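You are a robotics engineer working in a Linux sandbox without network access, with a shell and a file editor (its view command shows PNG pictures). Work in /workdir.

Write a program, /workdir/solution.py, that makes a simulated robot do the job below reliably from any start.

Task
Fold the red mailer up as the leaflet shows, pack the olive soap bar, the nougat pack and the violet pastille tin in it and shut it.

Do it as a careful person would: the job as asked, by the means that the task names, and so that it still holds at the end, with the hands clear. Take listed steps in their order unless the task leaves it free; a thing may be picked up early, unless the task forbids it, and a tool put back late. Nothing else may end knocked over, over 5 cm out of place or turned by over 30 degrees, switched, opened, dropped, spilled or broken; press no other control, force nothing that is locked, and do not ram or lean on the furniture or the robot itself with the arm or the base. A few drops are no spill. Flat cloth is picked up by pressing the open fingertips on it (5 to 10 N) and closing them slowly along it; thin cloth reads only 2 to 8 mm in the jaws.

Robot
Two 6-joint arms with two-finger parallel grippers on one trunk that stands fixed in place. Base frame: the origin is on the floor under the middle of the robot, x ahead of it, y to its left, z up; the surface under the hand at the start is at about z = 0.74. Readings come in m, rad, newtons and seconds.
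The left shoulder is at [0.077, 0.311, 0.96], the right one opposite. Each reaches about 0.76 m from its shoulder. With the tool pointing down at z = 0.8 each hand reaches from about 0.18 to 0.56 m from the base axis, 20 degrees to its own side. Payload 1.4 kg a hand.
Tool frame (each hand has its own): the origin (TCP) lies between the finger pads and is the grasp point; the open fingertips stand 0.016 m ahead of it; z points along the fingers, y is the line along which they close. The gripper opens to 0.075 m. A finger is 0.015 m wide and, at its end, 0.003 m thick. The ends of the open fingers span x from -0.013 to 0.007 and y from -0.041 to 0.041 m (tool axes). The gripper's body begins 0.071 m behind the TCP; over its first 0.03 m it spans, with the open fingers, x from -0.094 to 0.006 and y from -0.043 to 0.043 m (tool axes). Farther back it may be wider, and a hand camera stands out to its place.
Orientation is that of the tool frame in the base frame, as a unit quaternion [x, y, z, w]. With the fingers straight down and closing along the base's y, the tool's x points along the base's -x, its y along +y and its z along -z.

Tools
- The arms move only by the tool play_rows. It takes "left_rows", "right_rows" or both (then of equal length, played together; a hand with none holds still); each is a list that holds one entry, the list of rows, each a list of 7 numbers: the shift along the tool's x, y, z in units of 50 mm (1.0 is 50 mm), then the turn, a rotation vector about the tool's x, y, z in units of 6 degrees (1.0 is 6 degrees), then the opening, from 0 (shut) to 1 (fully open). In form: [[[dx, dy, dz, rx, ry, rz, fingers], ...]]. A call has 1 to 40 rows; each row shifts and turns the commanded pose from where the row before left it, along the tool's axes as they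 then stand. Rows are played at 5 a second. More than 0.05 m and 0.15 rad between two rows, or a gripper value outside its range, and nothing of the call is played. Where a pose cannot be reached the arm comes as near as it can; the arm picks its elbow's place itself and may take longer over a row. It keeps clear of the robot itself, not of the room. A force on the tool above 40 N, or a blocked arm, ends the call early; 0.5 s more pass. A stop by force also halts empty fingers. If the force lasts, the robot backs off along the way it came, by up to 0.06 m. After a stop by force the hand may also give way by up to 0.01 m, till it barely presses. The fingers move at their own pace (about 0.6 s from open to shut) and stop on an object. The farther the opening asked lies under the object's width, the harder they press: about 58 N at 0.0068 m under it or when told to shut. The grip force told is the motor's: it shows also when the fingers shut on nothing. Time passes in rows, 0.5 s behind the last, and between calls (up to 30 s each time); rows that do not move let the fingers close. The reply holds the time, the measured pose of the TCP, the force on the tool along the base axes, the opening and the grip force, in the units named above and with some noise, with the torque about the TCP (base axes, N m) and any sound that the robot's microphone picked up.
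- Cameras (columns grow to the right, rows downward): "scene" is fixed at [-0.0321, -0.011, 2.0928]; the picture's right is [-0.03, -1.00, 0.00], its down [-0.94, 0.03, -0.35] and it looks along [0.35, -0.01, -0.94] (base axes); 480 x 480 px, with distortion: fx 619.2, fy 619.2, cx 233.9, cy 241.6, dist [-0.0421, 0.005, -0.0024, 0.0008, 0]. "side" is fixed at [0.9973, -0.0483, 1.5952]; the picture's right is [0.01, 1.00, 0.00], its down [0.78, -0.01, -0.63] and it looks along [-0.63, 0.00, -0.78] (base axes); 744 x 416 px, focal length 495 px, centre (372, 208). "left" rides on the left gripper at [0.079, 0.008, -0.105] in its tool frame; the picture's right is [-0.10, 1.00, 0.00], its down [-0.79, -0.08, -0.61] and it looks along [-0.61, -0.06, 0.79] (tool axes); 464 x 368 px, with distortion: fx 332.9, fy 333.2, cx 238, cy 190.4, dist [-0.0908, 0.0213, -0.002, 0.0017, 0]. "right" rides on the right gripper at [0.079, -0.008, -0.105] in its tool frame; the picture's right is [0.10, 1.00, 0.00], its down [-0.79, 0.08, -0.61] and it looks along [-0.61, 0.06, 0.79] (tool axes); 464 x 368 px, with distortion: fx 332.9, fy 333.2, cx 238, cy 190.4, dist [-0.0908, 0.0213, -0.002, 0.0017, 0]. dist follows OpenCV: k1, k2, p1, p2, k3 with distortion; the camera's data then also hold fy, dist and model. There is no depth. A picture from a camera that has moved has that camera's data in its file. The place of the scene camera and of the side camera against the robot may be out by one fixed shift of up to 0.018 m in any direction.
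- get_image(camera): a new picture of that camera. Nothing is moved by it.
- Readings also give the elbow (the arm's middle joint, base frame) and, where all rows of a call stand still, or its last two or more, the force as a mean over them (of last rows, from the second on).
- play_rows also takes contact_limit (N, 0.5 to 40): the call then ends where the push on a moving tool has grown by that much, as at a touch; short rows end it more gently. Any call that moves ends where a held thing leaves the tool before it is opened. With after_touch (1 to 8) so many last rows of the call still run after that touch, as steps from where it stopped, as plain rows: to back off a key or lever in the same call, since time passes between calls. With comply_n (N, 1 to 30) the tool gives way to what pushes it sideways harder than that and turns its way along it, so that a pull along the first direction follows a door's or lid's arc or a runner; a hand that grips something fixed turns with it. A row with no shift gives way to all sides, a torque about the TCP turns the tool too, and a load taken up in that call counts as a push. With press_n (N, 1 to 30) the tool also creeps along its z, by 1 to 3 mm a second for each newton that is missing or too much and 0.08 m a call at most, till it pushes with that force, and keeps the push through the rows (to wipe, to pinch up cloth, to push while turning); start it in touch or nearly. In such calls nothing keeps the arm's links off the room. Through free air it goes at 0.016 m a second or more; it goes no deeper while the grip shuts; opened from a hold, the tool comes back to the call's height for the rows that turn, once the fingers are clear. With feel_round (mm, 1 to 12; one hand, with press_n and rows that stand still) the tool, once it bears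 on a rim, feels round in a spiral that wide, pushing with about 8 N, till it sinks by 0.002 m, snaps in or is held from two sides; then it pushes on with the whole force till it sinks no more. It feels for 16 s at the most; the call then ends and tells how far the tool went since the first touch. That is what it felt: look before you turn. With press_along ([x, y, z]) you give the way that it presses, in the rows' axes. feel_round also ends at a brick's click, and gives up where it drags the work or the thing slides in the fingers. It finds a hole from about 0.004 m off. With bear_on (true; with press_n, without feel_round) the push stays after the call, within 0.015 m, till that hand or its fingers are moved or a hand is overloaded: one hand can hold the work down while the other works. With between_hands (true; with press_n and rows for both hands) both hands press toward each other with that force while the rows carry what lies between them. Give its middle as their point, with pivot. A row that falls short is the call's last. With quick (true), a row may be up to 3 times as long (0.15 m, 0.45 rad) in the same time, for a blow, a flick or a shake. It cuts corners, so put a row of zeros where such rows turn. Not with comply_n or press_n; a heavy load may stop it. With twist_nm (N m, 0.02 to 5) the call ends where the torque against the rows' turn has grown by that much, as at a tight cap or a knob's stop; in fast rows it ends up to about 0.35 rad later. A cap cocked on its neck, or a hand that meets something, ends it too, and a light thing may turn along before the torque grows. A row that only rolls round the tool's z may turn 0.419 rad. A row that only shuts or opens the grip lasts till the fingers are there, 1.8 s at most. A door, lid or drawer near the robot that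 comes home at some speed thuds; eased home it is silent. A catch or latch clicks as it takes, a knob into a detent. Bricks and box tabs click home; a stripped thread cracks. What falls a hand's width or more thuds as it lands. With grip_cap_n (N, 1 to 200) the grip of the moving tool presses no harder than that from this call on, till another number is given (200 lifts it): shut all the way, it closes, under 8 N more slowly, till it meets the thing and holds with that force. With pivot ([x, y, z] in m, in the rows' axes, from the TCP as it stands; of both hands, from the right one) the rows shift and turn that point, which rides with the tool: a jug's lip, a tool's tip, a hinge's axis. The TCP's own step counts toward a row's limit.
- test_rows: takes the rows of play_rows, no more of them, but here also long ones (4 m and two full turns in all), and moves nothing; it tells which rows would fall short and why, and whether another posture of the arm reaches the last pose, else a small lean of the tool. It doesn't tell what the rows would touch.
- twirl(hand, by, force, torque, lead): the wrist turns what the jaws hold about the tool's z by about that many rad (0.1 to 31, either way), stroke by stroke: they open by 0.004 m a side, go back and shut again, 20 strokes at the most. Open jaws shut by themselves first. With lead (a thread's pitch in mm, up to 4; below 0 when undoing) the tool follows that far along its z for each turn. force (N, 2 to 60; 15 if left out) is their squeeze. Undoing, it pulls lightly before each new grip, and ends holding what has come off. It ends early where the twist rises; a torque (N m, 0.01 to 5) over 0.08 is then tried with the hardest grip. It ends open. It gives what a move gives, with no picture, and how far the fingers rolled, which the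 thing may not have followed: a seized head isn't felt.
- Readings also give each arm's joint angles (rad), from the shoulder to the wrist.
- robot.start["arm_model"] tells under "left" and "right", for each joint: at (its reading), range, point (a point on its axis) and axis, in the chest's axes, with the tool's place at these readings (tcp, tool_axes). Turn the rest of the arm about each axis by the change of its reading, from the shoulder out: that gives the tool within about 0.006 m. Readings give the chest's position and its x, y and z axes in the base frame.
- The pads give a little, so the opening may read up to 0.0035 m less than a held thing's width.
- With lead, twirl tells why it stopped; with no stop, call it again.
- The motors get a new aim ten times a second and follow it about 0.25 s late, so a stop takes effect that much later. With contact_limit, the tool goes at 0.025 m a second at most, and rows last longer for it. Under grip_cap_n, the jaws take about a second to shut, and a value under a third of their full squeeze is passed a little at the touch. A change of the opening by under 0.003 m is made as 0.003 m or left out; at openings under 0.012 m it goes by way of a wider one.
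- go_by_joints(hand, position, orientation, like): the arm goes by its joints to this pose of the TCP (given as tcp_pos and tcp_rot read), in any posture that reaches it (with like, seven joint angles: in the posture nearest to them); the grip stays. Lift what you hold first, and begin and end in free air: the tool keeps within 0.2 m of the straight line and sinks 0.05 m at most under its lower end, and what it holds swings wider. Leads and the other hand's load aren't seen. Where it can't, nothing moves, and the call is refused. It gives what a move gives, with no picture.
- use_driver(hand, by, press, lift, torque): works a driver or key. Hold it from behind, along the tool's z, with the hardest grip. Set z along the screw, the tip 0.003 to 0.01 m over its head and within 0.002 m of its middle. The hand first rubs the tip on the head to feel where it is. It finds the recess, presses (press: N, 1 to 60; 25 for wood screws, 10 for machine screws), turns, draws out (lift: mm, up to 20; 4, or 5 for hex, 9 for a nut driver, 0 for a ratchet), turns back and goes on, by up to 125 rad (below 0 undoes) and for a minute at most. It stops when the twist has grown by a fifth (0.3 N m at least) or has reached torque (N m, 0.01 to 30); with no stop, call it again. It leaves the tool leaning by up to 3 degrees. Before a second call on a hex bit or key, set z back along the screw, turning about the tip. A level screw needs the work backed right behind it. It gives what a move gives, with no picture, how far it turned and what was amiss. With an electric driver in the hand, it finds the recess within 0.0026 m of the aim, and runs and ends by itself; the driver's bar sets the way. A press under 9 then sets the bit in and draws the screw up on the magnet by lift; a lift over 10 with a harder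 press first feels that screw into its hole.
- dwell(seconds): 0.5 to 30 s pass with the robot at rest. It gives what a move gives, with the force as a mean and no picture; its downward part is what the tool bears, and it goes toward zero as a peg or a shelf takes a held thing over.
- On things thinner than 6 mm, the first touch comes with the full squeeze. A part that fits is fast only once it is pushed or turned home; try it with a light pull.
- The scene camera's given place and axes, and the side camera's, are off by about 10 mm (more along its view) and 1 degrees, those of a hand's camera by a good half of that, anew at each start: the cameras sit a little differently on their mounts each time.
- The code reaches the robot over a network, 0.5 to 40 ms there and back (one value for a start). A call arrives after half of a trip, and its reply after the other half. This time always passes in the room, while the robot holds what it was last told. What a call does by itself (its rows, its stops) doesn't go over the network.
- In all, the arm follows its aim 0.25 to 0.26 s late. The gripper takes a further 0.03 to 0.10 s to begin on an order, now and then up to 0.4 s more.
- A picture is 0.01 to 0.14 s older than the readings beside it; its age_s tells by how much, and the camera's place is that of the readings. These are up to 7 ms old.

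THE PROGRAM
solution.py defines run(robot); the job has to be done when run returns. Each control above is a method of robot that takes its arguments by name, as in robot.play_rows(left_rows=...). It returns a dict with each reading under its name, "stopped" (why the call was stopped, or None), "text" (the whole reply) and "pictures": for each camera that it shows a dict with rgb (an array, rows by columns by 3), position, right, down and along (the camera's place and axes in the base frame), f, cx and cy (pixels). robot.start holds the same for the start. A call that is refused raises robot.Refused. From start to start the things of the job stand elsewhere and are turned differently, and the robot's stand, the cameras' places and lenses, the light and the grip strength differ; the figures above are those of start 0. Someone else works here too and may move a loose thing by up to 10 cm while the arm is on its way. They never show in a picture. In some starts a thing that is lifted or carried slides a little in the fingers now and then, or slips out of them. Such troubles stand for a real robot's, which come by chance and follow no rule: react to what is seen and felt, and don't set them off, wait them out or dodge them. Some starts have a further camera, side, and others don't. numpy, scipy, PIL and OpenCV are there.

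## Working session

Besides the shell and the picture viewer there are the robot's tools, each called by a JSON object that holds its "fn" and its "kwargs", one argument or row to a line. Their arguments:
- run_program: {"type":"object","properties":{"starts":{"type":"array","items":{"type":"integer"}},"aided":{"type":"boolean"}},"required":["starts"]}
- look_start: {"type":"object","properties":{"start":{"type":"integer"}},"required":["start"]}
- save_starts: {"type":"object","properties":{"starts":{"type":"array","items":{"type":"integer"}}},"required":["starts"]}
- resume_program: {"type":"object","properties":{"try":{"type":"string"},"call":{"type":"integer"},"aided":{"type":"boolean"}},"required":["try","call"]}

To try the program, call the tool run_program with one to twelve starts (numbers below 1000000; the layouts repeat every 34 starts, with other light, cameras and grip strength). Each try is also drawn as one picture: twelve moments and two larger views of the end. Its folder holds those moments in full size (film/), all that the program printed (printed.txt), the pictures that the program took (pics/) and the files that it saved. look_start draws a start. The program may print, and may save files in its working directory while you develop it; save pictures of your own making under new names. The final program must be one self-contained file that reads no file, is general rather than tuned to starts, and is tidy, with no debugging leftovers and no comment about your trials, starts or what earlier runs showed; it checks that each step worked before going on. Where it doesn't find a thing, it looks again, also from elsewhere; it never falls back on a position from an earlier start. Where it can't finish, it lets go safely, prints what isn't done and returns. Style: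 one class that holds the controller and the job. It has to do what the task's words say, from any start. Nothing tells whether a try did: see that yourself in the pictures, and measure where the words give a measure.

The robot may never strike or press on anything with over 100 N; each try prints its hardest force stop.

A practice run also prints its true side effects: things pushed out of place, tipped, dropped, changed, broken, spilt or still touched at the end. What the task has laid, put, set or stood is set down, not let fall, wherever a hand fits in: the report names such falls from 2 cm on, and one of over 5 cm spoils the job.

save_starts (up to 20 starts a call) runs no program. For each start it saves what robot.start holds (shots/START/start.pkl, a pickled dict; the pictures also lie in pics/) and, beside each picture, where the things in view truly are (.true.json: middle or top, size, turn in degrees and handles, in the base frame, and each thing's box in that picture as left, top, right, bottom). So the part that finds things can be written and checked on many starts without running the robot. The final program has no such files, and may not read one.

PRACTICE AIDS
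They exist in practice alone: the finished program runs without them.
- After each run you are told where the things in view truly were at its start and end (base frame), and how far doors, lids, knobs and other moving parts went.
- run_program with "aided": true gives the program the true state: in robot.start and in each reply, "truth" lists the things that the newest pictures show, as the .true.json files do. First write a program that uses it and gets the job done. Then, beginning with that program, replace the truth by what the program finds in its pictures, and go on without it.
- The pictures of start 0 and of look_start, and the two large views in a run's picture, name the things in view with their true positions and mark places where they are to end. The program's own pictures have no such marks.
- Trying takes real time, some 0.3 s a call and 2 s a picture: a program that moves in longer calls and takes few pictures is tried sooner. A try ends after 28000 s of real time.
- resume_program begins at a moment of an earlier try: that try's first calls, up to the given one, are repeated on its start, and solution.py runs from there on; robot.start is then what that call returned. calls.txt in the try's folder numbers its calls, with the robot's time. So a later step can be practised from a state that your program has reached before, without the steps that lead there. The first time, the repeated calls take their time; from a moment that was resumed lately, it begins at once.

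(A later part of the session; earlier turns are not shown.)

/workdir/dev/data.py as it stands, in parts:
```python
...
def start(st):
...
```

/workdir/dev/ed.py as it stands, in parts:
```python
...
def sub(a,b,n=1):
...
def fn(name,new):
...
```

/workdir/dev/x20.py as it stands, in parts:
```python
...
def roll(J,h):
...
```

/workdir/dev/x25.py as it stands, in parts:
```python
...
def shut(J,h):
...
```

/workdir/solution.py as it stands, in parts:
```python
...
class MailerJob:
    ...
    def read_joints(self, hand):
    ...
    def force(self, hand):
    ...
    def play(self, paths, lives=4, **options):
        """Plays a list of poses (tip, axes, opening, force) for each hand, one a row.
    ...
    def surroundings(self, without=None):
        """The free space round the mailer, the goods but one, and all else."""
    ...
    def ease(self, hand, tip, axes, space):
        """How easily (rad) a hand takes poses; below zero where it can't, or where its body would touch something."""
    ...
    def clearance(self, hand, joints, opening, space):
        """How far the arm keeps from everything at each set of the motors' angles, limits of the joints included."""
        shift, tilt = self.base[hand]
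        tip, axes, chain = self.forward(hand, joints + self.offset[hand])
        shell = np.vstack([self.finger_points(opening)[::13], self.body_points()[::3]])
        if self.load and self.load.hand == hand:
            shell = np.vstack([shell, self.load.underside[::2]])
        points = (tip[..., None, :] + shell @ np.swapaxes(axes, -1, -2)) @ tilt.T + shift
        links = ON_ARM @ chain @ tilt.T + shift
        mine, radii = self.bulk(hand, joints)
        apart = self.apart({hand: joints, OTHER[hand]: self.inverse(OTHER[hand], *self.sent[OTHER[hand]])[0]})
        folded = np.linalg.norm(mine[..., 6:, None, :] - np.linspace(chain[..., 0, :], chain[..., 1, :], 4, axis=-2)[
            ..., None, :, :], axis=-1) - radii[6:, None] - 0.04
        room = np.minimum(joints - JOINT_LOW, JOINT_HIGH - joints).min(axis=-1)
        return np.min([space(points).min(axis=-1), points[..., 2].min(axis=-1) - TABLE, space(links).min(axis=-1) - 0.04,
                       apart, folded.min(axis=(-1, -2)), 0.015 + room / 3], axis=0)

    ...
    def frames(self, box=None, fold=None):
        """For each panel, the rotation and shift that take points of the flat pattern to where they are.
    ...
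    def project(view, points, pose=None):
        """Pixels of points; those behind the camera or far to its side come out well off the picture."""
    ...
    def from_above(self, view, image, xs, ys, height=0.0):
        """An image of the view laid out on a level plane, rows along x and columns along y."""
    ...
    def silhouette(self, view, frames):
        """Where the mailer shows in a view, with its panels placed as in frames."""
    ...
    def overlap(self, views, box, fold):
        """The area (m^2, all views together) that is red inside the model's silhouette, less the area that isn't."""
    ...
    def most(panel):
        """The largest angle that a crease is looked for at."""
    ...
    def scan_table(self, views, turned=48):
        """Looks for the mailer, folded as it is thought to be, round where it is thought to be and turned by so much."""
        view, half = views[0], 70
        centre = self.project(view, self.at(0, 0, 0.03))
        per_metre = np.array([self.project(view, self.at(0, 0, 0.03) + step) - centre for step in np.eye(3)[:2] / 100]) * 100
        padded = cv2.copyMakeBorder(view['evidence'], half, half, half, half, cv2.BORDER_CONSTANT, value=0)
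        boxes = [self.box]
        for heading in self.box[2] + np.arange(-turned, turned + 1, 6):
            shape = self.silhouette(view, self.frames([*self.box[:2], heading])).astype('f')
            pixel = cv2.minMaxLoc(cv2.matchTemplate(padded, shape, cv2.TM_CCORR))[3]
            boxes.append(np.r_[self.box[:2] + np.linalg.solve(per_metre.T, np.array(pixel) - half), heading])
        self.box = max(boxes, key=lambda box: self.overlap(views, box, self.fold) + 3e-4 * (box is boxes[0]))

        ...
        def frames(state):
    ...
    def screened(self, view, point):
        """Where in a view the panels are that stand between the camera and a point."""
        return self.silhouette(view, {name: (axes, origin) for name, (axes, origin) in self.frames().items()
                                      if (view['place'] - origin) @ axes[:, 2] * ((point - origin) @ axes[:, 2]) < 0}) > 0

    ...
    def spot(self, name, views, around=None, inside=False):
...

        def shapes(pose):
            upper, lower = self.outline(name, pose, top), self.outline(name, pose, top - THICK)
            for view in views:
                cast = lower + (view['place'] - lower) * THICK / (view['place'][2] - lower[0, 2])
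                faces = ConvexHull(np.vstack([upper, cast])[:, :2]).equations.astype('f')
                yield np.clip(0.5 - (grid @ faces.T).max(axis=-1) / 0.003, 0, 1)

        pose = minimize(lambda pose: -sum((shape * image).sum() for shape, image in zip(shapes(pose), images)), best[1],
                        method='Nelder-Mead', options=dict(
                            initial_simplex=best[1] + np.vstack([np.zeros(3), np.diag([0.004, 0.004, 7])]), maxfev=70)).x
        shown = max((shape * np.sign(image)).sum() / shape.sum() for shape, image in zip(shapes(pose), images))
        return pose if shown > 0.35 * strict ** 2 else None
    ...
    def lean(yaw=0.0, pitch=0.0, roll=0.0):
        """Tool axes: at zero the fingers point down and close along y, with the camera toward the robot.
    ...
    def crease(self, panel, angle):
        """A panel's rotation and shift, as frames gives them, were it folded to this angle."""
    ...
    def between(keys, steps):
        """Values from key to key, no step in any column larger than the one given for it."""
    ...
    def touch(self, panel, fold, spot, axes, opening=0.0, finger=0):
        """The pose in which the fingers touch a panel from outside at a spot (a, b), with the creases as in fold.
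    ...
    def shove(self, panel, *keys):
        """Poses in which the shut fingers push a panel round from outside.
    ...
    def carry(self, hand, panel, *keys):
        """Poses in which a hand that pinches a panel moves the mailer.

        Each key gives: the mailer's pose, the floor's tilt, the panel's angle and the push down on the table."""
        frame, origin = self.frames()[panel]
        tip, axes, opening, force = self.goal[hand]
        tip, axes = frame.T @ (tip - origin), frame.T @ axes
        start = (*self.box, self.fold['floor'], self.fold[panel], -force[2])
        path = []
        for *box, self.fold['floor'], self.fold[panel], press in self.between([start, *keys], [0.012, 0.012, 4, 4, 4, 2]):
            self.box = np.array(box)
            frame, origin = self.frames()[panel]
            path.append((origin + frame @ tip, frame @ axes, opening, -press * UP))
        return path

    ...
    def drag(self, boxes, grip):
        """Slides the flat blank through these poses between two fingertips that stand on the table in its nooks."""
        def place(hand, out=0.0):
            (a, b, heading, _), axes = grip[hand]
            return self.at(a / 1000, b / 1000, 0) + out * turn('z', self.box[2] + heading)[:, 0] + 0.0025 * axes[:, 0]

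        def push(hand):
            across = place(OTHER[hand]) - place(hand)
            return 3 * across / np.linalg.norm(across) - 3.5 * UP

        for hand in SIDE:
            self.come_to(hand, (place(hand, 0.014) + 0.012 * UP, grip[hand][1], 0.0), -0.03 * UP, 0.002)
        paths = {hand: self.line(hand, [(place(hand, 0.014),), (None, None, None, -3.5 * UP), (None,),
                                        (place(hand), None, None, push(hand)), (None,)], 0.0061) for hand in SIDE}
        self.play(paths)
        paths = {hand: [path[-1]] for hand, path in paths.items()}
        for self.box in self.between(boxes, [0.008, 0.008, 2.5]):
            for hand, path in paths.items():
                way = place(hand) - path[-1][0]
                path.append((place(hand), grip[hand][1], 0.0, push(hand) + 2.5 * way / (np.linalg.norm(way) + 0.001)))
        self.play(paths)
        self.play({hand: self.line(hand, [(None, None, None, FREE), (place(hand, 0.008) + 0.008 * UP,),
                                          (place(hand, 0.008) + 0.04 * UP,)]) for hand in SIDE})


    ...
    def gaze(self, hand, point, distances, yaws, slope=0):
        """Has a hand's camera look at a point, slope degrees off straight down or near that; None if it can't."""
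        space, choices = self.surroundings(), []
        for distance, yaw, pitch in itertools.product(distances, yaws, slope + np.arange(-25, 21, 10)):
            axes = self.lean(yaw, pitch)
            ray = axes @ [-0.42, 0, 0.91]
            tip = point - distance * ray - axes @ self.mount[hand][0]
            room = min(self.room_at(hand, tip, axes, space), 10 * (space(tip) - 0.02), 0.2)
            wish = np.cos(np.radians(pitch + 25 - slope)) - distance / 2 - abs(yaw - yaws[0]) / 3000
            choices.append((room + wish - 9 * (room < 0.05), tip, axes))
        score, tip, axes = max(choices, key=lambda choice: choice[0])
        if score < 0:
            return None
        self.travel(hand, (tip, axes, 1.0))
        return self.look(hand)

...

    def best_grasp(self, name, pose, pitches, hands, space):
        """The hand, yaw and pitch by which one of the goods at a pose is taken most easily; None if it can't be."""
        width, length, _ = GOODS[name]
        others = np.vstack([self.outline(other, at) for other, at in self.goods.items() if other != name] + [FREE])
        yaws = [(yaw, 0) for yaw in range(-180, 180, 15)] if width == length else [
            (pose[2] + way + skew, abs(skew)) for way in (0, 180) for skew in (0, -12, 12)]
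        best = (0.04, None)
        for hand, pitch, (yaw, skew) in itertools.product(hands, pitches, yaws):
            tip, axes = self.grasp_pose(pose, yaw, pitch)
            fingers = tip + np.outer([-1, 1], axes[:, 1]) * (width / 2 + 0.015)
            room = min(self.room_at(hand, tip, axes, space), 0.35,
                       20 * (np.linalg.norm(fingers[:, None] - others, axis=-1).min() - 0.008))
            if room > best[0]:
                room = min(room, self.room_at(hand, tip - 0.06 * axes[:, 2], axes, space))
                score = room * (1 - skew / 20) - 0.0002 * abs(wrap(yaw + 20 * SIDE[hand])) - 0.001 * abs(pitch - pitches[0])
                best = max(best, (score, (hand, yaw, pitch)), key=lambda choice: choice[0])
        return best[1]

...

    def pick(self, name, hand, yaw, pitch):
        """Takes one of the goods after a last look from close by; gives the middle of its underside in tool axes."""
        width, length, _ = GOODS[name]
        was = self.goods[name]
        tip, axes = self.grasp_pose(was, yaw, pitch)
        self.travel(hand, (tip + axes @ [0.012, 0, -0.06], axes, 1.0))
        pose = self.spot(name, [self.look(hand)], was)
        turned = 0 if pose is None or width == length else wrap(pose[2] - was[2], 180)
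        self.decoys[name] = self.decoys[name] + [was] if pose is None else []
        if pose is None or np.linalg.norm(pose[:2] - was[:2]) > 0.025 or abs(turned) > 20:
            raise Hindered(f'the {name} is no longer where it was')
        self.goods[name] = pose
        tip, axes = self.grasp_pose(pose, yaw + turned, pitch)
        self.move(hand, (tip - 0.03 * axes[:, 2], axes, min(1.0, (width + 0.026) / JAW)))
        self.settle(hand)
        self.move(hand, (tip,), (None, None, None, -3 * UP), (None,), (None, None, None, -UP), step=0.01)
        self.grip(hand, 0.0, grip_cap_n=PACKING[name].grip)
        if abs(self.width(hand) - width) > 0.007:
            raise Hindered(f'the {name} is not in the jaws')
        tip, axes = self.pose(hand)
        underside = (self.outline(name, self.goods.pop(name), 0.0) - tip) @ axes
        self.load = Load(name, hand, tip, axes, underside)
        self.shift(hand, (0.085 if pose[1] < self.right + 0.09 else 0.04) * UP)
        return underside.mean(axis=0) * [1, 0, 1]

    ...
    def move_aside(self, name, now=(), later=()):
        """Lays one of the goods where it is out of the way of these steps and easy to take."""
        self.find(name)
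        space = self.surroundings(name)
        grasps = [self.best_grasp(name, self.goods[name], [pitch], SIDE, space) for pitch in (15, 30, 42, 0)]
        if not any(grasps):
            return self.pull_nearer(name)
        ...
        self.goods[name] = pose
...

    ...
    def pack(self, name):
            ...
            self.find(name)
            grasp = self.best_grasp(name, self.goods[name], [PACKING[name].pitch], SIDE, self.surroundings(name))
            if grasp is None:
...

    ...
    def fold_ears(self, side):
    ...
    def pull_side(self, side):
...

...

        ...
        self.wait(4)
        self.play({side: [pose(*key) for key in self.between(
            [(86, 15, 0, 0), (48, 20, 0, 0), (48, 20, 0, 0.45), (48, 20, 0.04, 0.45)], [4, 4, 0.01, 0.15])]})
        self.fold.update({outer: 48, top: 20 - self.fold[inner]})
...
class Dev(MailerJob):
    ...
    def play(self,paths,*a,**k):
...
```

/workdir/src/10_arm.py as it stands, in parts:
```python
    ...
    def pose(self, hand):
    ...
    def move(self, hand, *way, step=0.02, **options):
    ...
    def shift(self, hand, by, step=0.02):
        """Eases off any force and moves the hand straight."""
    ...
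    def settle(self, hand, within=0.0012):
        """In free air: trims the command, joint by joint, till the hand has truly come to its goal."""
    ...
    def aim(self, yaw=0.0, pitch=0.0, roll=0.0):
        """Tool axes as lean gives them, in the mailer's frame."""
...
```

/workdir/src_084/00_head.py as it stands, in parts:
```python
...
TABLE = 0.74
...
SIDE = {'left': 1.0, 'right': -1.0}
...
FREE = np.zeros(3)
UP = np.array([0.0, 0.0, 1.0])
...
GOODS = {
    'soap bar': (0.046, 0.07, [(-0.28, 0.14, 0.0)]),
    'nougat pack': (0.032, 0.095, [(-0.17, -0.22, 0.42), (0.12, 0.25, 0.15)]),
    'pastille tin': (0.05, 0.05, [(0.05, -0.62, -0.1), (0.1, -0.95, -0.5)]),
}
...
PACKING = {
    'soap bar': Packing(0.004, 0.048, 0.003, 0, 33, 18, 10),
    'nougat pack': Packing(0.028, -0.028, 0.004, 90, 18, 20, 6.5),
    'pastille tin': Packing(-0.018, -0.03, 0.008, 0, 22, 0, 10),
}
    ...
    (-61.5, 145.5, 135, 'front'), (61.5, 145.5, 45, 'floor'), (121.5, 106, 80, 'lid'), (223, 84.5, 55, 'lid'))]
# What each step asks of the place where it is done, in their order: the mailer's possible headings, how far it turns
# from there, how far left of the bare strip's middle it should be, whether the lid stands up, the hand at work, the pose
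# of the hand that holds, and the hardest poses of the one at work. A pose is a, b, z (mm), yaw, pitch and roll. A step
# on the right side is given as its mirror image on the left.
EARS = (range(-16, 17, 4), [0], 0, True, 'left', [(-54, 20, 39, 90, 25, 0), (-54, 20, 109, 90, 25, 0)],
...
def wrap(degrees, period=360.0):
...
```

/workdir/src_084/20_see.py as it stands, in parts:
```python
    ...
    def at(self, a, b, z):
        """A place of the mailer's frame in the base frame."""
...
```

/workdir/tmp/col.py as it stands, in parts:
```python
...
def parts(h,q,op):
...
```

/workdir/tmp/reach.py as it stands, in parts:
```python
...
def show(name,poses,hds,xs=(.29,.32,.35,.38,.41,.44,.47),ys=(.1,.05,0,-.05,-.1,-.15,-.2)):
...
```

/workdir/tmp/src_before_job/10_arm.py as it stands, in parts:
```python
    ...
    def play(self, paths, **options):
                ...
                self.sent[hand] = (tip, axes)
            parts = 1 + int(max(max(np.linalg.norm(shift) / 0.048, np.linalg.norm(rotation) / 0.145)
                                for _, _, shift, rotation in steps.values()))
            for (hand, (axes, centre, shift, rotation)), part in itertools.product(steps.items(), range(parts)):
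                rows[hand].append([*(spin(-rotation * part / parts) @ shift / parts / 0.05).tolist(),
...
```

```bash
cd /workdir; cat > tmp/e6.py <<'EOF'
exec(open('dev/ed.py').read())
fn('press_top','''
    def press_top(self, side):
        """Presses the top of a rolled wall home, lightly at first to feel that the fingertips stand on it."""
        b = SIDE[side] * 0.0892
        self.move(side, (self.at(0, b, 0.076), self.aim(0, 33), 0.0))
        self.settle(side)
        self.move(side, (self.at(0, b, 0.069),), (None, None, None, -5 * UP), (None,), step=0.005)
        if self.pose(side)[0][2] > TABLE + 0.06:
            self.move(side, (None, None, None, -16 * UP), (None,))
        self.shift(side, 0.05 * UP)
''')
EOF
python3 tmp/e6.py; python3 dev/mk.py final; awk 'length>120{print FILENAME":"FNR": "length}' src/*.py | wc -l; which black yapf autopep8 pyflakes pylint ruff; awk 'length>120{print FILENAME":"FNR":"$0}' src/*.py | sed 's/^src\///'
```

```text
60
00_head.py:55:# How an ear or a wing is pushed round: the fingertips' a on it, then for each key its angle, their b and the tool's yaw.
00_head.py:66:# from there, how far left of the bare strip's middle it should be, whether the lid stands up, the hand at work, the pose
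00_head.py:77:              [(-135, 30, 2, 72, -12, -12), (-109, 15, 44, 72, -12, -12), (-72, 23, 6, 71, -8, -16), (-88, 22, 58, 91, 37, -41),
00_head.py:79:    'overbend': (range(-115, -94, 5), [0, 15, 30, 45], 0.06, False, 'left', [], [(-22, 30, 22, 90, 38, 57), (-54, 30, 39, 90, 38, 0)]),
00_head.py:80:    'back': (range(-40, -14, 5), [-45, -30, -15, 0, 15], 0.03, False, 'right', [(0, 196, 83, 0, 15, 0), (0, 196, 3, 0, 15, 0)],
00_head.py:86:    'lid': (range(-8, 17, 4), [0], 0.06, False, 'left', [], [(54, 56, 238, -90, 36, 0), (78, 25, 240, -90, 36, -8), (42, 15, 172, -90, 36, 78), (-10, 15, 161, -90, 36, 73)]),
00_head.py:154:# A step of the job: what it is, how it is done, the creases that it may bend, and the stations that must be clear for it.
10_arm.py:5:        """Fingertip, tool axes and the places of shoulder, elbow, both wrist joints and the motor that juts out there."""
10_arm.py:20:        """Joint angles for a pose, or for the nearest that the arm stretches to, and by how much (rad) it falls short."""
10_arm.py:112:            parts = 1 + int(max(max(np.linalg.norm(step[3]) / 0.048, np.linalg.norm(step[4]) / 0.145) for step in steps))
10_arm.py:209:        """Under load: takes a path a few rows at a time, and pushes the harder, up to most, the more the hand trails."""
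17_route.py:6:        return np.vstack([np.linspace(self.rim[name][0], self.rim[name][0].mean(axis=0), 12).reshape(-1, 3) @ axes.T + origin
17_route.py:15:            return tuple(np.moveaxis(np.clip(np.round((points - corner) / cell).astype(int), 0, np.array(shape) - 1), -1, 0))
17_route.py:43:        on_hand = np.array([(-0.045, 0, -0.13), (-0.045, 0, -0.09), (-0.08, 0, -0.09), (-0.01, 0, -0.09), (0.04, 0, -0.13),
17_route.py:62:        return np.min([space(points).min(axis=-1), points[..., 2].min(axis=-1) - TABLE, space(links).min(axis=-1) - 0.04,
17_route.py:77:            return ways, (steps + 400 * (steps + 0.02) * np.maximum(1 - clear / margin, 0) ** 3 + 4 * high).sum(axis=-1), clear
20_see.py:54:                    joints={hand: self.read_joints(hand) for hand in SIDE}, width={hand: self.width(hand) for hand in SIDE})
20_see.py:155:        score = drop * (red[:, 3:-13] > 0.5) * (red[:, 13:-3] < 0.5) * (np.maximum(ground[:, 12:-4], ground[:, 16:]) > 0.5)
22_track.py:18:        The silhouette tells, and so does a panel's pale cut edge. Where the floor is tilted, the back wall lies flat."""
22_track.py:23:            return self.overlap(views, self.box, fold) + 3e-5 * cut - 1.2e-4 * min(abs(fold[panel] - expected[panel]) / 30, 1)
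22_track.py:26:            angles = np.r_[expected[panel], self.fold[panel], np.arange(-10 * (panel != 'floor'), self.most(panel) + 1, 5.0)]
22_track.py:27:            folds = [{**self.fold, panel: angle, **({'back': angle} if panel == 'floor' and angle else {})} for angle in angles]
22_track.py:36:        """Looks for the mailer, folded as it is thought to be, round where it is thought to be and turned by so much."""
22_track.py:39:        per_metre = np.array([self.project(view, self.at(0, 0, 0.03) + step) - centre for step in np.eye(3)[:2] / 100]) * 100
22_track.py:86:        """Fits the model to the views from where it is thought to be, then from wider searches till it agrees with them."""
25_table.py:72:            (0, 0, 0), (0, 0, -0.6), (0.3, -0.13, -0.3), (0.61, -0.26, -0.5), (-0.24, -0.38, -0.8), (-0.26, -0.42, 0.55),
25_table.py:81:                                      if (view['place'] - origin) @ axes[:, 2] * ((point - origin) @ axes[:, 2]) < 0}) > 0
25_table.py:86:        return cv2.fillConvexPoly(np.zeros(view['red'].shape, 'u1'), np.round(self.project(view, corners)).astype('i'), 1) > 0
25_table.py:89:        """The pose of one of the goods: on the strip, within 0.13 m of a place, or in the box; None if it doesn't show."""
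25_table.py:96:            images = [image * ~self.screened(view, np.r_[around[:2], TABLE + top]) for view, image in zip(views, images)]
25_table.py:101:        orange = np.sum([self.from_above(view, np.clip(10 * view['colour'][..., 1] - 0.35, -0.35, 1) * ~view['hidden'], xs, ys, top)
25_table.py:134:                            initial_simplex=best[1] + np.vstack([np.zeros(3), np.diag([0.004, 0.004, 7])]), maxfev=70)).x
30_cal.py:28:            if (room > 0.15 and joints[2] > 1 and gaze[2] < -0.6 and shown > 0.4 and tip[2] > TABLE + 0.09 and camera[0] > 0.22
40_fold.py:70:            pose = self.touch(f'{side} inner', fold, (0.0, s * (0.163 + reach)), self.aim(0, 33, -s * roll), opening, -s)
40_fold.py:124:        for *box, self.fold['floor'], self.fold[panel], press in self.between([start, *keys], [0.012, 0.012, 4, 4, 4, 2]):
40_fold.py:223:            scores = lasts * (1 - max(slant - 36, 0) / 25) + 10 * np.where(ease > 0.06, ease, 0.3).min(axis=-1) * (lasts > 0)
42_plan.py:9:        """For the mailer at each of these poses: how easily a hand takes a pose that goes with it, and by which joints."""
42_plan.py:14:        return np.minimum(self.ease(hand, tip, axes, space), 0.1 + 12 * (card.query(links)[0].min(axis=1) - 0.04)), joints
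42_plan.py:21:        boxes = np.array(list(itertools.product(np.arange(0.33, 0.49, 0.01), np.arange(-0.13, 0.131, 0.01), headings))) * [1, 1, m]
42_plan.py:35:        return boxes[((np.maximum(0.3 - np.array(margins), 0) ** 3).sum(axis=0) + (boxes - usual) ** 2 @ [0.3, 0.5, 2e-5]).argmin()]
45_goods.py:47:        return np.array([*place[:2], TABLE + 0.004 + 0.01 * np.sin(np.radians(pitch))]) + 0.003 * axes[:, 0] * [1, 1, 0], axes
45_goods.py:63:                score = room * (1 - skew / 20) - 0.0002 * abs(wrap(yaw + 20 * SIDE[hand])) - 0.001 * abs(pitch - pitches[0])
45_goods.py:68:        """How far points keep from the ends of the bare strip and, with room for a finger, from mailer and other goods."""
45_goods.py:79:        places = np.array(list(itertools.product(np.arange(self.near, 0.7, 0.01), np.arange(self.right, self.left, 0.01))))
45_goods.py:100:                    best = min(best, (costs[index] + 0.15 * (not handy), ((hand, yaw, pitch), pose)), key=lambda choice: choice[0])
45_goods.py:117:            choices.append((min(room, 0.3) + 8 * min(gap, 0.03) - abs(off) / 1000 - roll / 2000 - (room < 0), tip, axes, pull))
45_goods.py:123:        self.move(hand, (tip,), (None, None, None, -3.5 * UP), (tip + pull, None, None, 15 * pull - 3.5 * UP), step=0.008)
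45_goods.py:177:        self.set_down(name, hand, [*pose[:2], TABLE] - axes @ held, axes, -(0.085 if pose[1] < self.right + 0.09 else 0.04) * UP)
45_goods.py:220:        self.move(hand, (tip,), (None, None, None, -3.5 * UP), (end, None, None, 25 * (end - tip) - 3.5 * UP), step=0.006)
50_steps.py:29:        self.play({'left': self.carry('left', 'front', (*self.box, 5, 59, 0), (*self.box, 0, 70, 3), (*self.box, 0, 90, 2))})
50_steps.py:71:        path, across, home = self.shove(panel, *keys), *(self.crease(panel, angle)[0][:, 2] for angle in (10, keys[-1][0]))
50_steps.py:132:        self.play({side: [pose(*key, 0, 0.0) for key in self.between([(angle, max(bend, 30)), (35, 25), (86, 15)], [4, 4])]})
50_steps.py:164:        return self.at(0.01, s * (0.0948 + depth * np.sin(tilt)), 0.0645 - depth) - gap / 2 * s * axes[:, 1], axes, 0.0, FREE
50_steps.py:288:        keys = [(start - 6, 0, min(start, 70), 0.052, 0.014, 0, 0), (start - 2, 1, min(start + 20, 76), 0.052, 0.02, 1.5, 0.5),
50_steps.py:315:        """Keeps the tuck flap bent between the jaws while they lower the lid, till the flap is inside the front wall."""
50_steps.py:317:        keys = [(self.fold['lid'] + 2, flap, 0.046, 0, 0), (lid + 5, max(95, flap), 0.046, 2.5, 0), (lid + 3, 112, 0.042, 2.5, 0),
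50_steps.py:343:        """Lowers the lid, presses it home, and looks from both sides whether it stays shut with flap and wings inside."""
50_steps.py:367:        near = cv2.circle(np.zeros(red.shape, 'u1'), self.project(view, corner).astype(int).tolist(), int(0.014 / pixel), 1, -1)
60_job.py:36:                return Step(f'folding the {side} ears', lambda: self.fold_ears(side), ('front', 'back', *ears), (f'{side} ears',))
60_job.py:110:        print(f"Not done: tucking in the lid's {' and '.join(astray)}." if astray else 'The mailer is folded, packed and shut.')which: no black in (/usr/local/sbin:/usr/local/bin:/usr/sbin:/usr/bin:/sbin:/bin)
which: no yapf in (/usr/local/sbin:/usr/local/bin:/usr/sbin:/usr/bin:/sbin:/bin)
which: no autopep8 in (/usr/local/sbin:/usr/local/bin:/usr/sbin:/usr/bin:/sbin:/bin)
which: no pyflakes in (/usr/local/sbin:/usr/local/bin:/usr/sbin:/usr/bin:/sbin:/bin)
which: no pylint in (/usr/local/sbin:/usr/local/bin:/usr/sbin:/usr/bin:/sbin:/bin)
which: no ruff in (/usr/local/sbin:/usr/local/bin:/usr/sbin:/usr/bin:/sbin:/bin)
```

```bash
cd /workdir; cp -r src src_pre_tidy; cat > tmp/e7.py <<'EOF'
exec(open('dev/ed.py').read())
sub("# How an ear or a wing is pushed round: the fingertips' a on it, then for each key its angle, their b and the tool's yaw.",
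    "# How an ear or a wing is pushed round: the fingertips' a on it, then key by key its angle, their b and the tool's yaw.")
sub("""# What each step asks of the place where it is done, in their order: the mailer's possible headings, how far it turns
# from there, how far left of the bare strip's middle it should be, whether the lid stands up, the hand at work, the pose
# of the hand that holds, and the hardest poses of the one at work. A pose is a, b, z (mm), yaw, pitch and roll. A step
# on the right side is given as its mirror image on the left.""",
"""# What each step asks of the place where it is done, in their order: the mailer's possible headings, how far it turns
# from there, how far left of the bare strip's middle it should be, whether the lid stands up, the hand at work, the
# poses of the hand that holds, and the hardest poses of the one at work. A pose is a, b, z (mm), yaw, pitch and roll.
# A step on the right side is given as its mirror image on the left.""")
sub("""              [(-135, 30, 2, 72, -12, -12), (-109, 15, 44, 72, -12, -12), (-72, 23, 6, 71, -8, -16), (-88, 22, 58, 91, 37, -41),
               (96, 19, 164, 90, 38, -30)]),
    'overbend': (range(-115, -94, 5), [0, 15, 30, 45], 0.06, False, 'left', [], [(-22, 30, 22, 90, 38, 57), (-54, 30, 39, 90, 38, 0)]),
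    'back': (range(-40, -14, 5), [-45, -30, -15, 0, 15], 0.03, False, 'right', [(0, 196, 83, 0, 15, 0), (0, 196, 3, 0, 15, 0)],
""","""              [(-135, 30, 2, 72, -12, -12), (-109, 15, 44, 72, -12, -12), (-72, 23, 6, 71, -8, -16),
               (-88, 22, 58, 91, 37, -41), (96, 19, 164, 90, 38, -30)]),
    'overbend': (range(-115, -94, 5), [0, 15, 30, 45], 0.06, False, 'left', [],
                 [(-22, 30, 22, 90, 38, 57), (-54, 30, 39, 90, 38, 0)]),
    'back': (range(-40, -14, 5), [-45, -30, -15, 0, 15], 0.03, False, 'right',
             [(0, 196, 83, 0, 15, 0), (0, 196, 3, 0, 15, 0)],
""")
sub("""'left', [], [(54, 56, 238, -90, 36, 0), (78, 25, 240, -90, 36, -8), (42, 15, 172, -90, 36, 78), (-10, 15, 161, -90, 36, 73)]),""",
"""'left', [],
            [(54, 56, 238, -90, 36, 0), (78, 25, 240, -90, 36, -8), (42, 15, 172, -90, 36, 78),
             (-10, 15, 161, -90, 36, 73)]),""")
sub("# A step of the job: what it is, how it is done, the creases that it may bend, and the stations that must be clear for it.",
    "# A step of the job: what it is, how it is done, the creases that it may bend, and the stations that it needs clear.")
for a,b in [
 ("Fingertip, tool axes and the places of shoulder, elbow, both wrist joints and the motor that juts out there.","Fingertip, tool axes and the places of shoulder, elbow, both wrist joints and the motor that juts out."),
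 ("Joint angles for a pose, or for the nearest that the arm stretches to, and by how much (rad) it falls short.","Joint angles for a pose, or for the nearest that the arm stretches to, and how far (rad) it falls short."),
 ("Under load: takes a path a few rows at a time, and pushes the harder, up to most, the more the hand trails.","Under load: takes a path a few rows at a time, and pushes harder, up to most, the more the hand trails."),
 ("The silhouette tells, and so does a panel's pale cut edge. Where the floor is tilted, the back wall lies flat.","The silhouette tells, and so does a panel's pale cut edge. A tilted floor leaves the back wall flat."),
 ("Looks for the mailer, folded as it is thought to be, round where it is thought to be and turned by so much.","Looks for the mailer, folded as expected, round its expected place and turned by up to so much."),
 ("Fits the model to the views from where it is thought to be, then from wider searches till it agrees with them.","Fits the model to the views from its expected pose, then from wider searches till it agrees with them."),
 ("The pose of one of the goods: on the strip, within 0.13 m of a place, or in the box; None if it doesn't show.","The pose of one of the goods on the strip, near a place, or in the box; None if it doesn't show."),
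 ("For the mailer at each of these poses: how easily a hand takes a pose that goes with it, and by which joints.","For the mailer at each of these poses: how easily a hand takes a pose on it, and by which joint angles."),
 ("How far points keep from the ends of the bare strip and, with room for a finger, from mailer and other goods.","How far points keep from the strip's ends and, with room for a finger, from the mailer and other goods."),
 ("Keeps the tuck flap bent between the jaws while they lower the lid, till the flap is inside the front wall.","Keeps the tuck flap bent between the jaws while they lower the lid, till it is inside the front wall."),
 ("Lowers the lid, presses it home, and looks from both sides whether it stays shut with flap and wings inside.","Lowers the lid, presses it home, and looks from both sides whether it stays shut with all tucked in."),
 ]: sub(a,b)
sub("""            parts = 1 + int(max(max(np.linalg.norm(step[3]) / 0.048, np.linalg.norm(step[4]) / 0.145) for step in steps))
""","""            parts = 1 + int(max(max(np.linalg.norm(shift) / 0.048, np.linalg.norm(rotation) / 0.145)
                                for *_, shift, rotation, _ in steps))
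""")
sub("""        return np.vstack([np.linspace(self.rim[name][0], self.rim[name][0].mean(axis=0), 12).reshape(-1, 3) @ axes.T + origin
                          for name, (axes, origin) in self.frames(box, fold).items()])""",
"""        flat = {name: np.linspace(rim, rim.mean(axis=0), 12).reshape(-1, 3) for name, (rim, _) in self.rim.items()}
        return np.vstack([flat[name] @ axes.T + origin for name, (axes, origin) in self.frames(box, fold).items()])""")
sub("""            return tuple(np.moveaxis(np.clip(np.round((points - corner) / cell).astype(int), 0, np.array(shape) - 1), -1, 0))""",
"""            indices = np.clip(np.round((points - corner) / cell).astype(int), 0, np.array(shape) - 1)
            return tuple(np.moveaxis(indices, -1, 0))""")
sub("""(-0.01, 0, -0.09), (0.04, 0, -0.13),
                            (0.08,""","""(-0.01, 0, -0.09),
                            (0.04, 0, -0.13), (0.08,""")
sub("""        return np.min([space(points).min(axis=-1), points[..., 2].min(axis=-1) - TABLE, space(links).min(axis=-1) - 0.04,
                       apart, folded.min(axis=(-1, -2)), 0.015 + room / 3], axis=0)""",
"""        return np.min([space(points).min(axis=-1), points[..., 2].min(axis=-1) - TABLE, apart, 0.015 + room / 3,
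                       space(links).min(axis=-1) - 0.04, folded.min(axis=(-1, -2))], axis=0)""")
sub("""        folded = np.linalg.norm(mine[..., 6:, None, :] - np.linspace(chain[..., 0, :], chain[..., 1, :], 4, axis=-2)[
            ..., None, :, :], axis=-1) - radii[6:, None] - 0.04
""","""        upper_arm = np.linspace(chain[..., 0, :], chain[..., 1, :], 4, axis=-2)
        folded = np.linalg.norm(mine[..., 6:, None, :] - upper_arm[..., None, :, :], axis=-1) - radii[6:, None] - 0.04
""")
sub("""            return ways, (steps + 400 * (steps + 0.02) * np.maximum(1 - clear / margin, 0) ** 3 + 4 * high).sum(axis=-1), clear""",
"""            near = np.maximum(1 - clear / margin, 0) ** 3
            return ways, (steps + 400 * (steps + 0.02) * near + 4 * high).sum(axis=-1), clear""")
sub("""joints={hand: self.read_joints(hand) for hand in SIDE}, width=""","""joints={hand: self.read_joints(hand) for hand in SIDE},
                    width=""")
sub("""        score = drop * (red[:, 3:-13] > 0.5) * (red[:, 13:-3] < 0.5) * (np.maximum(ground[:, 12:-4], ground[:, 16:]) > 0.5)""",
"""        on_table = np.maximum(ground[:, 12:-4], ground[:, 16:]) > 0.5
        score = drop * (red[:, 3:-13] > 0.5) * (red[:, 13:-3] < 0.5) * on_table""")
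sub("""            return self.overlap(views, self.box, fold) + 3e-5 * cut - 1.2e-4 * min(abs(fold[panel] - expected[panel]) / 30, 1)""",
"""            surprise = min(abs(fold[panel] - expected[panel]) / 30, 1)
            return self.overlap(views, self.box, fold) + 3e-5 * cut - 1.2e-4 * surprise""")
sub("""            angles = np.r_[expected[panel], self.fold[panel], np.arange(-10 * (panel != 'floor'), self.most(panel) + 1, 5.0)]
            folds = [{**self.fold, panel: angle, **({'back': angle} if panel == 'floor' and angle else {})} for angle in angles]""",
"""            sweep = np.arange(-10 * (panel != 'floor'), self.most(panel) + 1, 5.0)
            folds = [{**self.fold, panel: angle, **({'back': angle} if panel == 'floor' and angle else {})}
                     for angle in np.r_[expected[panel], self.fold[panel], sweep]]""")
sub("""        centre = self.project(view, self.at(0, 0, 0.03))
        per_metre = np.array([self.project(view, self.at(0, 0, 0.03) + step) - centre for step in np.eye(3)[:2] / 100]) * 100""",
"""        middle = self.at(0, 0, 0.03)
        per_metre = (self.project(view, middle + np.eye(3)[:2] / 100) - self.project(view, middle)) * 100""")
sub("""            (0, 0, 0), (0, 0, -0.6), (0.3, -0.13, -0.3), (0.61, -0.26, -0.5), (-0.24, -0.38, -0.8), (-0.26, -0.42, 0.55),
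            (-0.55, -0.9, -0.7)]""","""            (0, 0, 0), (0, 0, -0.6), (0.3, -0.13, -0.3), (0.61, -0.26, -0.5), (-0.24, -0.38, -0.8),
            (-0.26, -0.42, 0.55), (-0.55, -0.9, -0.7)]""")
sub("""        return self.silhouette(view, {name: (axes, origin) for name, (axes, origin) in self.frames().items()
                                      if (view['place'] - origin) @ axes[:, 2] * ((point - origin) @ axes[:, 2]) < 0}) > 0""",
"""        between = {name: (axes, origin) for name, (axes, origin) in self.frames().items()
                   if (view['place'] - origin) @ axes[:, 2] * ((point - origin) @ axes[:, 2]) < 0}
        return self.silhouette(view, between) > 0""")
sub("""        return cv2.fillConvexPoly(np.zeros(view['red'].shape, 'u1'), np.round(self.project(view, corners)).astype('i'), 1) > 0""",
"""        pixels = np.round(self.project(view, corners)).astype('i')
        return cv2.fillConvexPoly(np.zeros(view['red'].shape, 'u1'), pixels, 1) > 0""")
sub("""            images = [image * ~self.screened(view, np.r_[around[:2], TABLE + top]) for view, image in zip(views, images)]""",
"""            point = np.r_[around[:2], TABLE + top]
            images = [image * ~self.screened(view, point) for view, image in zip(views, images)]""")
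sub("""        orange = np.sum([self.from_above(view, np.clip(10 * view['colour'][..., 1] - 0.35, -0.35, 1) * ~view['hidden'], xs, ys, top)
                         for view in views], axis=0).astype('f')""",
"""        orange = [np.clip(10 * view['colour'][..., 1] - 0.35, -0.35, 1) * ~view['hidden'] for view in views]
        orange = sum(self.from_above(view, image, xs, ys, top) for view, image in zip(views, orange)).astype('f')""")
sub("""        pose = minimize(lambda pose: -sum((shape * image).sum() for shape, image in zip(shapes(pose), images)), best[1],
                        method='Nelder-Mead', options=dict(
                            initial_simplex=best[1] + np.vstack([np.zeros(3), np.diag([0.004, 0.004, 7])]), maxfev=70)).x""",
"""        simplex = best[1] + np.vstack([np.zeros(3), np.diag([0.004, 0.004, 7])])
        pose = minimize(lambda pose: -sum((shape * image).sum() for shape, image in zip(shapes(pose), images)), best[1],
                        method='Nelder-Mead', options=dict(initial_simplex=simplex, maxfev=70)).x""")
sub("""            if (room > 0.15 and joints[2] > 1 and gaze[2] < -0.6 and shown > 0.4 and tip[2] > TABLE + 0.09 and camera[0] > 0.22
                    and camera[2] > TABLE + 0.13 and 0.27 < tip[0] < 0.54 and s * tip[1] > -0.22):""",
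"""            clear = tip[2] > TABLE + 0.09 and camera[2] > TABLE + 0.13 and camera[0] > 0.22 and 0.27 < tip[0] < 0.54
            if clear and s * tip[1] > -0.22 and room > 0.15 and joints[2] > 1 and gaze[2] < -0.6 and shown > 0.4:""")
sub("""            pose = self.touch(f'{side} inner', fold, (0.0, s * (0.163 + reach)), self.aim(0, 33, -s * roll), opening, -s)""",
"""            spot, axes = (0.0, s * (0.163 + reach)), self.aim(0, 33, -s * roll)
            pose = self.touch(f'{side} inner', fold, spot, axes, opening, -s)""")
sub("""        start = (*self.box, self.fold['floor'], self.fold[panel], -force[2])
        path = []
        for *box, self.fold['floor'], self.fold[panel], press in self.between([start, *keys], [0.012, 0.012, 4, 4, 4, 2]):
            self.box = np.array(box)
""","""        start = (*self.box, self.fold['floor'], self.fold[panel], -force[2])
        path = []
        for *box, tilt, angle, press in self.between([start, *keys], [0.012, 0.012, 4, 4, 4, 2]):
            self.box, self.fold['floor'], self.fold[panel] = np.array(box), tilt, angle
""")
sub("""            scores = lasts * (1 - max(slant - 36, 0) / 25) + 10 * np.where(ease > 0.06, ease, 0.3).min(axis=-1) * (lasts > 0)""",
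"""            least = np.where(ease > 0.06, ease, 0.3).min(axis=-1) * (lasts > 0)
            scores = lasts * (1 - max(slant - 36, 0) / 25) + 10 * least""")
sub("""        return np.minimum(self.ease(hand, tip, axes, space), 0.1 + 12 * (card.query(links)[0].min(axis=1) - 0.04)), joints""",
"""        clear = card.query(links)[0].min(axis=1) - 0.04
        return np.minimum(self.ease(hand, tip, axes, space), 0.1 + 12 * clear), joints""")
sub("""        boxes = np.array(list(itertools.product(np.arange(0.33, 0.49, 0.01), np.arange(-0.13, 0.131, 0.01), headings))) * [1, 1, m]""",
"""        xs, ys = np.arange(0.33, 0.49, 0.01), np.arange(-0.13, 0.131, 0.01)
        boxes = np.array(list(itertools.product(xs, ys, headings))) * [1, 1, m]""")
sub("""        return boxes[((np.maximum(0.3 - np.array(margins), 0) ** 3).sum(axis=0) + (boxes - usual) ** 2 @ [0.3, 0.5, 2e-5]).argmin()]""",
"""        strain = (np.maximum(0.3 - np.array(margins), 0) ** 3).sum(axis=0)
        return boxes[(strain + (boxes - usual) ** 2 @ [0.3, 0.5, 2e-5]).argmin()]""")
sub("""        axes = self.lean(yaw, pitch)
        return np.array([*place[:2], TABLE + 0.004 + 0.01 * np.sin(np.radians(pitch))]) + 0.003 * axes[:, 0] * [1, 1, 0], axes""",
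"""        axes, height = self.lean(yaw, pitch), TABLE + 0.004 + 0.01 * np.sin(np.radians(pitch))
        return np.array([*place[:2], height]) + 0.003 * axes[:, 0] * [1, 1, 0], axes""")
sub("""                score = room * (1 - skew / 20) - 0.0002 * abs(wrap(yaw + 20 * SIDE[hand])) - 0.001 * abs(pitch - pitches[0])
                best = max(best, (score, (hand, yaw, pitch)), key=lambda choice: choice[0])""",
"""                score = room * (1 - skew / 20) - 0.0002 * abs(wrap(yaw + 20 * SIDE[hand]))
                best = max(best, (score, (hand, yaw, pitch)), key=lambda choice: choice[0])""")
sub("def best_grasp(self, name, pose, pitches, hands, space):","def best_grasp(self, name, pitch, space):")
sub('''by which one of the goods at a pose is taken most easily; None if it can't be."""
        width, length, _ = GOODS[name]
''','''by which one of the goods is taken most easily; None if it can't be."""
        (width, length, _), pose = GOODS[name], self.goods[name]
''')
sub("for hand, pitch, (yaw, skew) in itertools.product(hands, pitches, yaws):","for hand, (yaw, skew) in itertools.product(SIDE, yaws):")
sub("self.best_grasp(name, self.goods[name], [pitch], SIDE, space)","self.best_grasp(name, pitch, space)")
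sub("self.best_grasp(name, self.goods[name], [PACKING[name].pitch], SIDE, self.surroundings(name))","self.best_grasp(name, PACKING[name].pitch, self.surroundings(name))")
sub("""        places = np.array(list(itertools.product(np.arange(self.near, 0.7, 0.01), np.arange(self.right, self.left, 0.01))))""",
"""        xs, ys = np.arange(self.near, 0.7, 0.01), np.arange(self.right, self.left, 0.01)
        places = np.array(list(itertools.product(xs, ys)))""")
sub("""                    best = min(best, (costs[index] + 0.15 * (not handy), ((hand, yaw, pitch), pose)), key=lambda choice: choice[0])""",
"""                    best = min(best, (costs[index] + 0.15 * (not handy), ((hand, yaw, pitch), pose)),
                               key=lambda choice: choice[0])""")
sub("""            choices.append((min(room, 0.3) + 8 * min(gap, 0.03) - abs(off) / 1000 - roll / 2000 - (room < 0), tip, axes, pull))""",
"""            score = min(room, 0.3) + 8 * min(gap, 0.03) - abs(off) / 1000 - roll / 2000 - (room < 0)
            choices.append((score, tip, axes, pull))""")
sub("""(None, None, None, -3.5 * UP), (tip + pull, None, None, 15 * pull - 3.5 * UP), step=0.008)""","""(None, None, None, -3.5 * UP), (tip + pull, None, None, 15 * pull - 3.5 * UP),
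                  step=0.008)""")
sub("""(end, None, None, 25 * (end - tip) - 3.5 * UP), step=0.006)""","""(end, None, None, 25 * (end - tip) - 3.5 * UP),
                  step=0.006)""")
sub("""        self.shift(hand, (0.085 if pose[1] < self.right + 0.09 else 0.04) * UP)
""","""        self.shift(hand, self.headroom(pose))
""")
sub("""axes, -(0.085 if pose[1] < self.right + 0.09 else 0.04) * UP)""","""axes, -self.headroom(pose))""")
sub("""    def pick(self, name, hand, yaw, pitch):""",'''    def headroom(self, pose):
        """The way straight up from a place on the table to where a load may travel: higher beside the mat's parts."""
        return (0.085 if pose[1] < self.right + 0.09 else 0.04) * UP

    def pick(self, name, hand, yaw, pitch):''')
sub("""        self.play({'left': self.carry('left', 'front', (*self.box, 5, 59, 0), (*self.box, 0, 70, 3), (*self.box, 0, 90, 2))})""",
"""        keys = [(*self.box, *key) for key in ((5, 59, 0), (0, 70, 3), (0, 90, 2))]
        self.play({'left': self.carry('left', 'front', *keys)})""")
sub("""        path, across, home = self.shove(panel, *keys), *(self.crease(panel, angle)[0][:, 2] for angle in (10, keys[-1][0]))""",
"""        path = self.shove(panel, *keys)
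        across, home = (self.crease(panel, angle)[0][:, 2] for angle in (10, keys[-1][0]))""")
sub("""        self.play({side: [pose(*key, 0, 0.0) for key in self.between([(angle, max(bend, 30)), (35, 25), (86, 15)], [4, 4])]})""",
"""        keys = self.between([(angle, max(bend, 30)), (35, 25), (86, 15)], [4, 4])
        self.play({side: [pose(*key, 0, 0.0) for key in keys]})""")
sub("""        self.play({side: [pose(*key) for key in self.between(
            [(86, 15, 0, 0), (48, 20, 0, 0), (48, 20, 0, 0.45), (48, 20, 0.04, 0.45)], [4, 4, 0.01, 0.15])]})""",
"""        keys = [(86, 15, 0, 0), (48, 20, 0, 0), (48, 20, 0, 0.45), (48, 20, 0.04, 0.45)]
        self.play({side: [pose(*key) for key in self.between(keys, [4, 4, 0.01, 0.15])]})""")
sub("""        return self.at(0.01, s * (0.0948 + depth * np.sin(tilt)), 0.0645 - depth) - gap / 2 * s * axes[:, 1], axes, 0.0, FREE""",
"""        outer_tip = self.at(0.01, s * (0.0948 + depth * np.sin(tilt)), 0.0645 - depth)
        return outer_tip - gap / 2 * s * axes[:, 1], axes, 0.0, FREE""")
sub("""        keys = [(start - 6, 0, min(start, 70), 0.052, 0.014, 0, 0), (start - 2, 1,""","""        keys = [(start - 6, 0, min(start, 70), 0.052, 0.014, 0, 0),
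                (start - 2, 1,""")
sub("""(lid + 5, max(95, flap), 0.046, 2.5, 0), (lid + 3, 112, 0.042, 2.5, 0),
                (lid + 2, 122, 0.036, 2.5, 0), (lid + 6, 122, 0.036, 3, 2.5), (max""","""(lid + 5, max(95, flap), 0.046, 2.5, 0),
                (lid + 3, 112, 0.042, 2.5, 0), (lid + 2, 122, 0.036, 2.5, 0), (lid + 6, 122, 0.036, 3, 2.5),
                (max""")
sub("""        near = cv2.circle(np.zeros(red.shape, 'u1'), self.project(view, corner).astype(int).tolist(), int(0.014 / pixel), 1, -1)""",
"""        centre = self.project(view, corner).astype(int).tolist()
        near = cv2.circle(np.zeros(red.shape, 'u1'), centre, int(0.014 / pixel), 1, -1)""")
sub("""lambda: self.fold_ears(side), ('front', 'back', *ears), (f'{side} ears',))""","""lambda: self.fold_ears(side), ('front', 'back', *ears),
                            (f'{side} ears',))""")
sub("""        print(f"Not done: tucking in the lid's {' and '.join(astray)}." if astray else 'The mailer is folded, packed and shut.')""",
"""        if astray:
            print(f"Not done: tucking in the lid's {' and '.join(astray)}.")
        else:
            print('The mailer is folded, packed and shut.')""")
sub("""        for self.box in self.between(boxes, [0.008, 0.008, 2.5]):
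""","""        for box in self.between(boxes, [0.008, 0.008, 2.5]):
            self.box = box
""")
import glob
for f in sorted(glob.glob('src/*.py'))[1:]:
    t=open(f).read(); open(f,'w').write('\n'+t.strip('\n')+'\n')
t=open('src/00_head.py').read(); open('src/00_head.py','w').write(t.rstrip('\n')+'\n')
EOF
python3 tmp/e7.py && python3 dev/mk.py final; awk 'length>120{print FILENAME":"FNR":"$0}' src/*.py; grep -n "best_grasp" dev/*.py | cut -c1-150; python3 - <<'EOF'
import ast,re
s=open('/workdir/solution.py').read(); t=ast.parse(s)
for n in ast.walk(t):
    if isinstance(n,ast.FunctionDef) and len(re.findall(r'\b'+n.name+r'\b',s))<2: print('unused fn',n.name)
for n in t.body:
    if isinstance(n,ast.Assign):
        for x in n.targets:
            if len(re.findall(r'\b'+x.id+r'\b',s))<2: print('unused',x.id)
    if isinstance(n,(ast.Import,ast.ImportFrom)):
        for a in n.names:
            if len(re.findall(r'\b'+(a.asname or a.name)+r'\b',s))<2: print('unused import',a.name)
for n in ast.walk(t):
    if isinstance(n,ast.FunctionDef):
        names=[x for x in ast.walk(n) if isinstance(x,ast.Name)]
        loads={x.id for x in names if isinstance(x.ctx,ast.Load)}
        for v in {x.id for x in names if isinstance(x.ctx,ast.Store)}|{a.arg for a in n.args.args}:
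            if v not in loads and v not in('_','self'): print(n.name,'unused var',v)
print([m.start() for m in re.finditer(r'\n\n\n    ',s)])
EOF
```

```text
unused fn run
unused fn __init__
[]
```

```bash
cd /workdir; export OMP_NUM_THREADS=1; cat dev/smoke.py | head -30 | cut -c1-200; python3 dev/mk.py final; (timeout 200 python3 dev/smoke.py 2>&1 | tail -5) & (timeout 250 python3 dev/dry.py '084:0' 2>&1 | tail -22 | cut -c1-200); wait
```

```text
# runs solution.py against a stub up to its first robot call
import pickle,os,tempfile
src=open('/workdir/solution.py').read(); os.chdir(tempfile.mkdtemp())
class First(BaseException): pass
class R:
    class Refused(Exception): pass
    start=dict(pickle.load(open('/workdir/shots/0/start.pkl','rb')),text='')
    def __getattr__(s,k):
        def f(**kw): raise First(k)
        return f
exec(compile(src,'solution.py','exec'))
try: run(R()); print('NO CALL',open('log.txt').read())
except First as e: print('ok, first call',e)
ok, first call play_rows
084_start0 The mail  [44, 44, 64, 59, 59] 30s
```

```bash
cd /workdir; cp -r src src_085; cp solution.py tmp/final_085.py; python3 -c "print([(n,n%34) for n in [3402,3403,3404,3406,3408,3409,3410,3418,3420,3422,3428,3432]])"
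```

```text
[(3402, 2), (3403, 3), (3404, 4), (3406, 6), (3408, 8), (3409, 9), (3410, 10), (3418, 18), (3420, 20), (3422, 22), (3428, 28), (3432, 32)]
```

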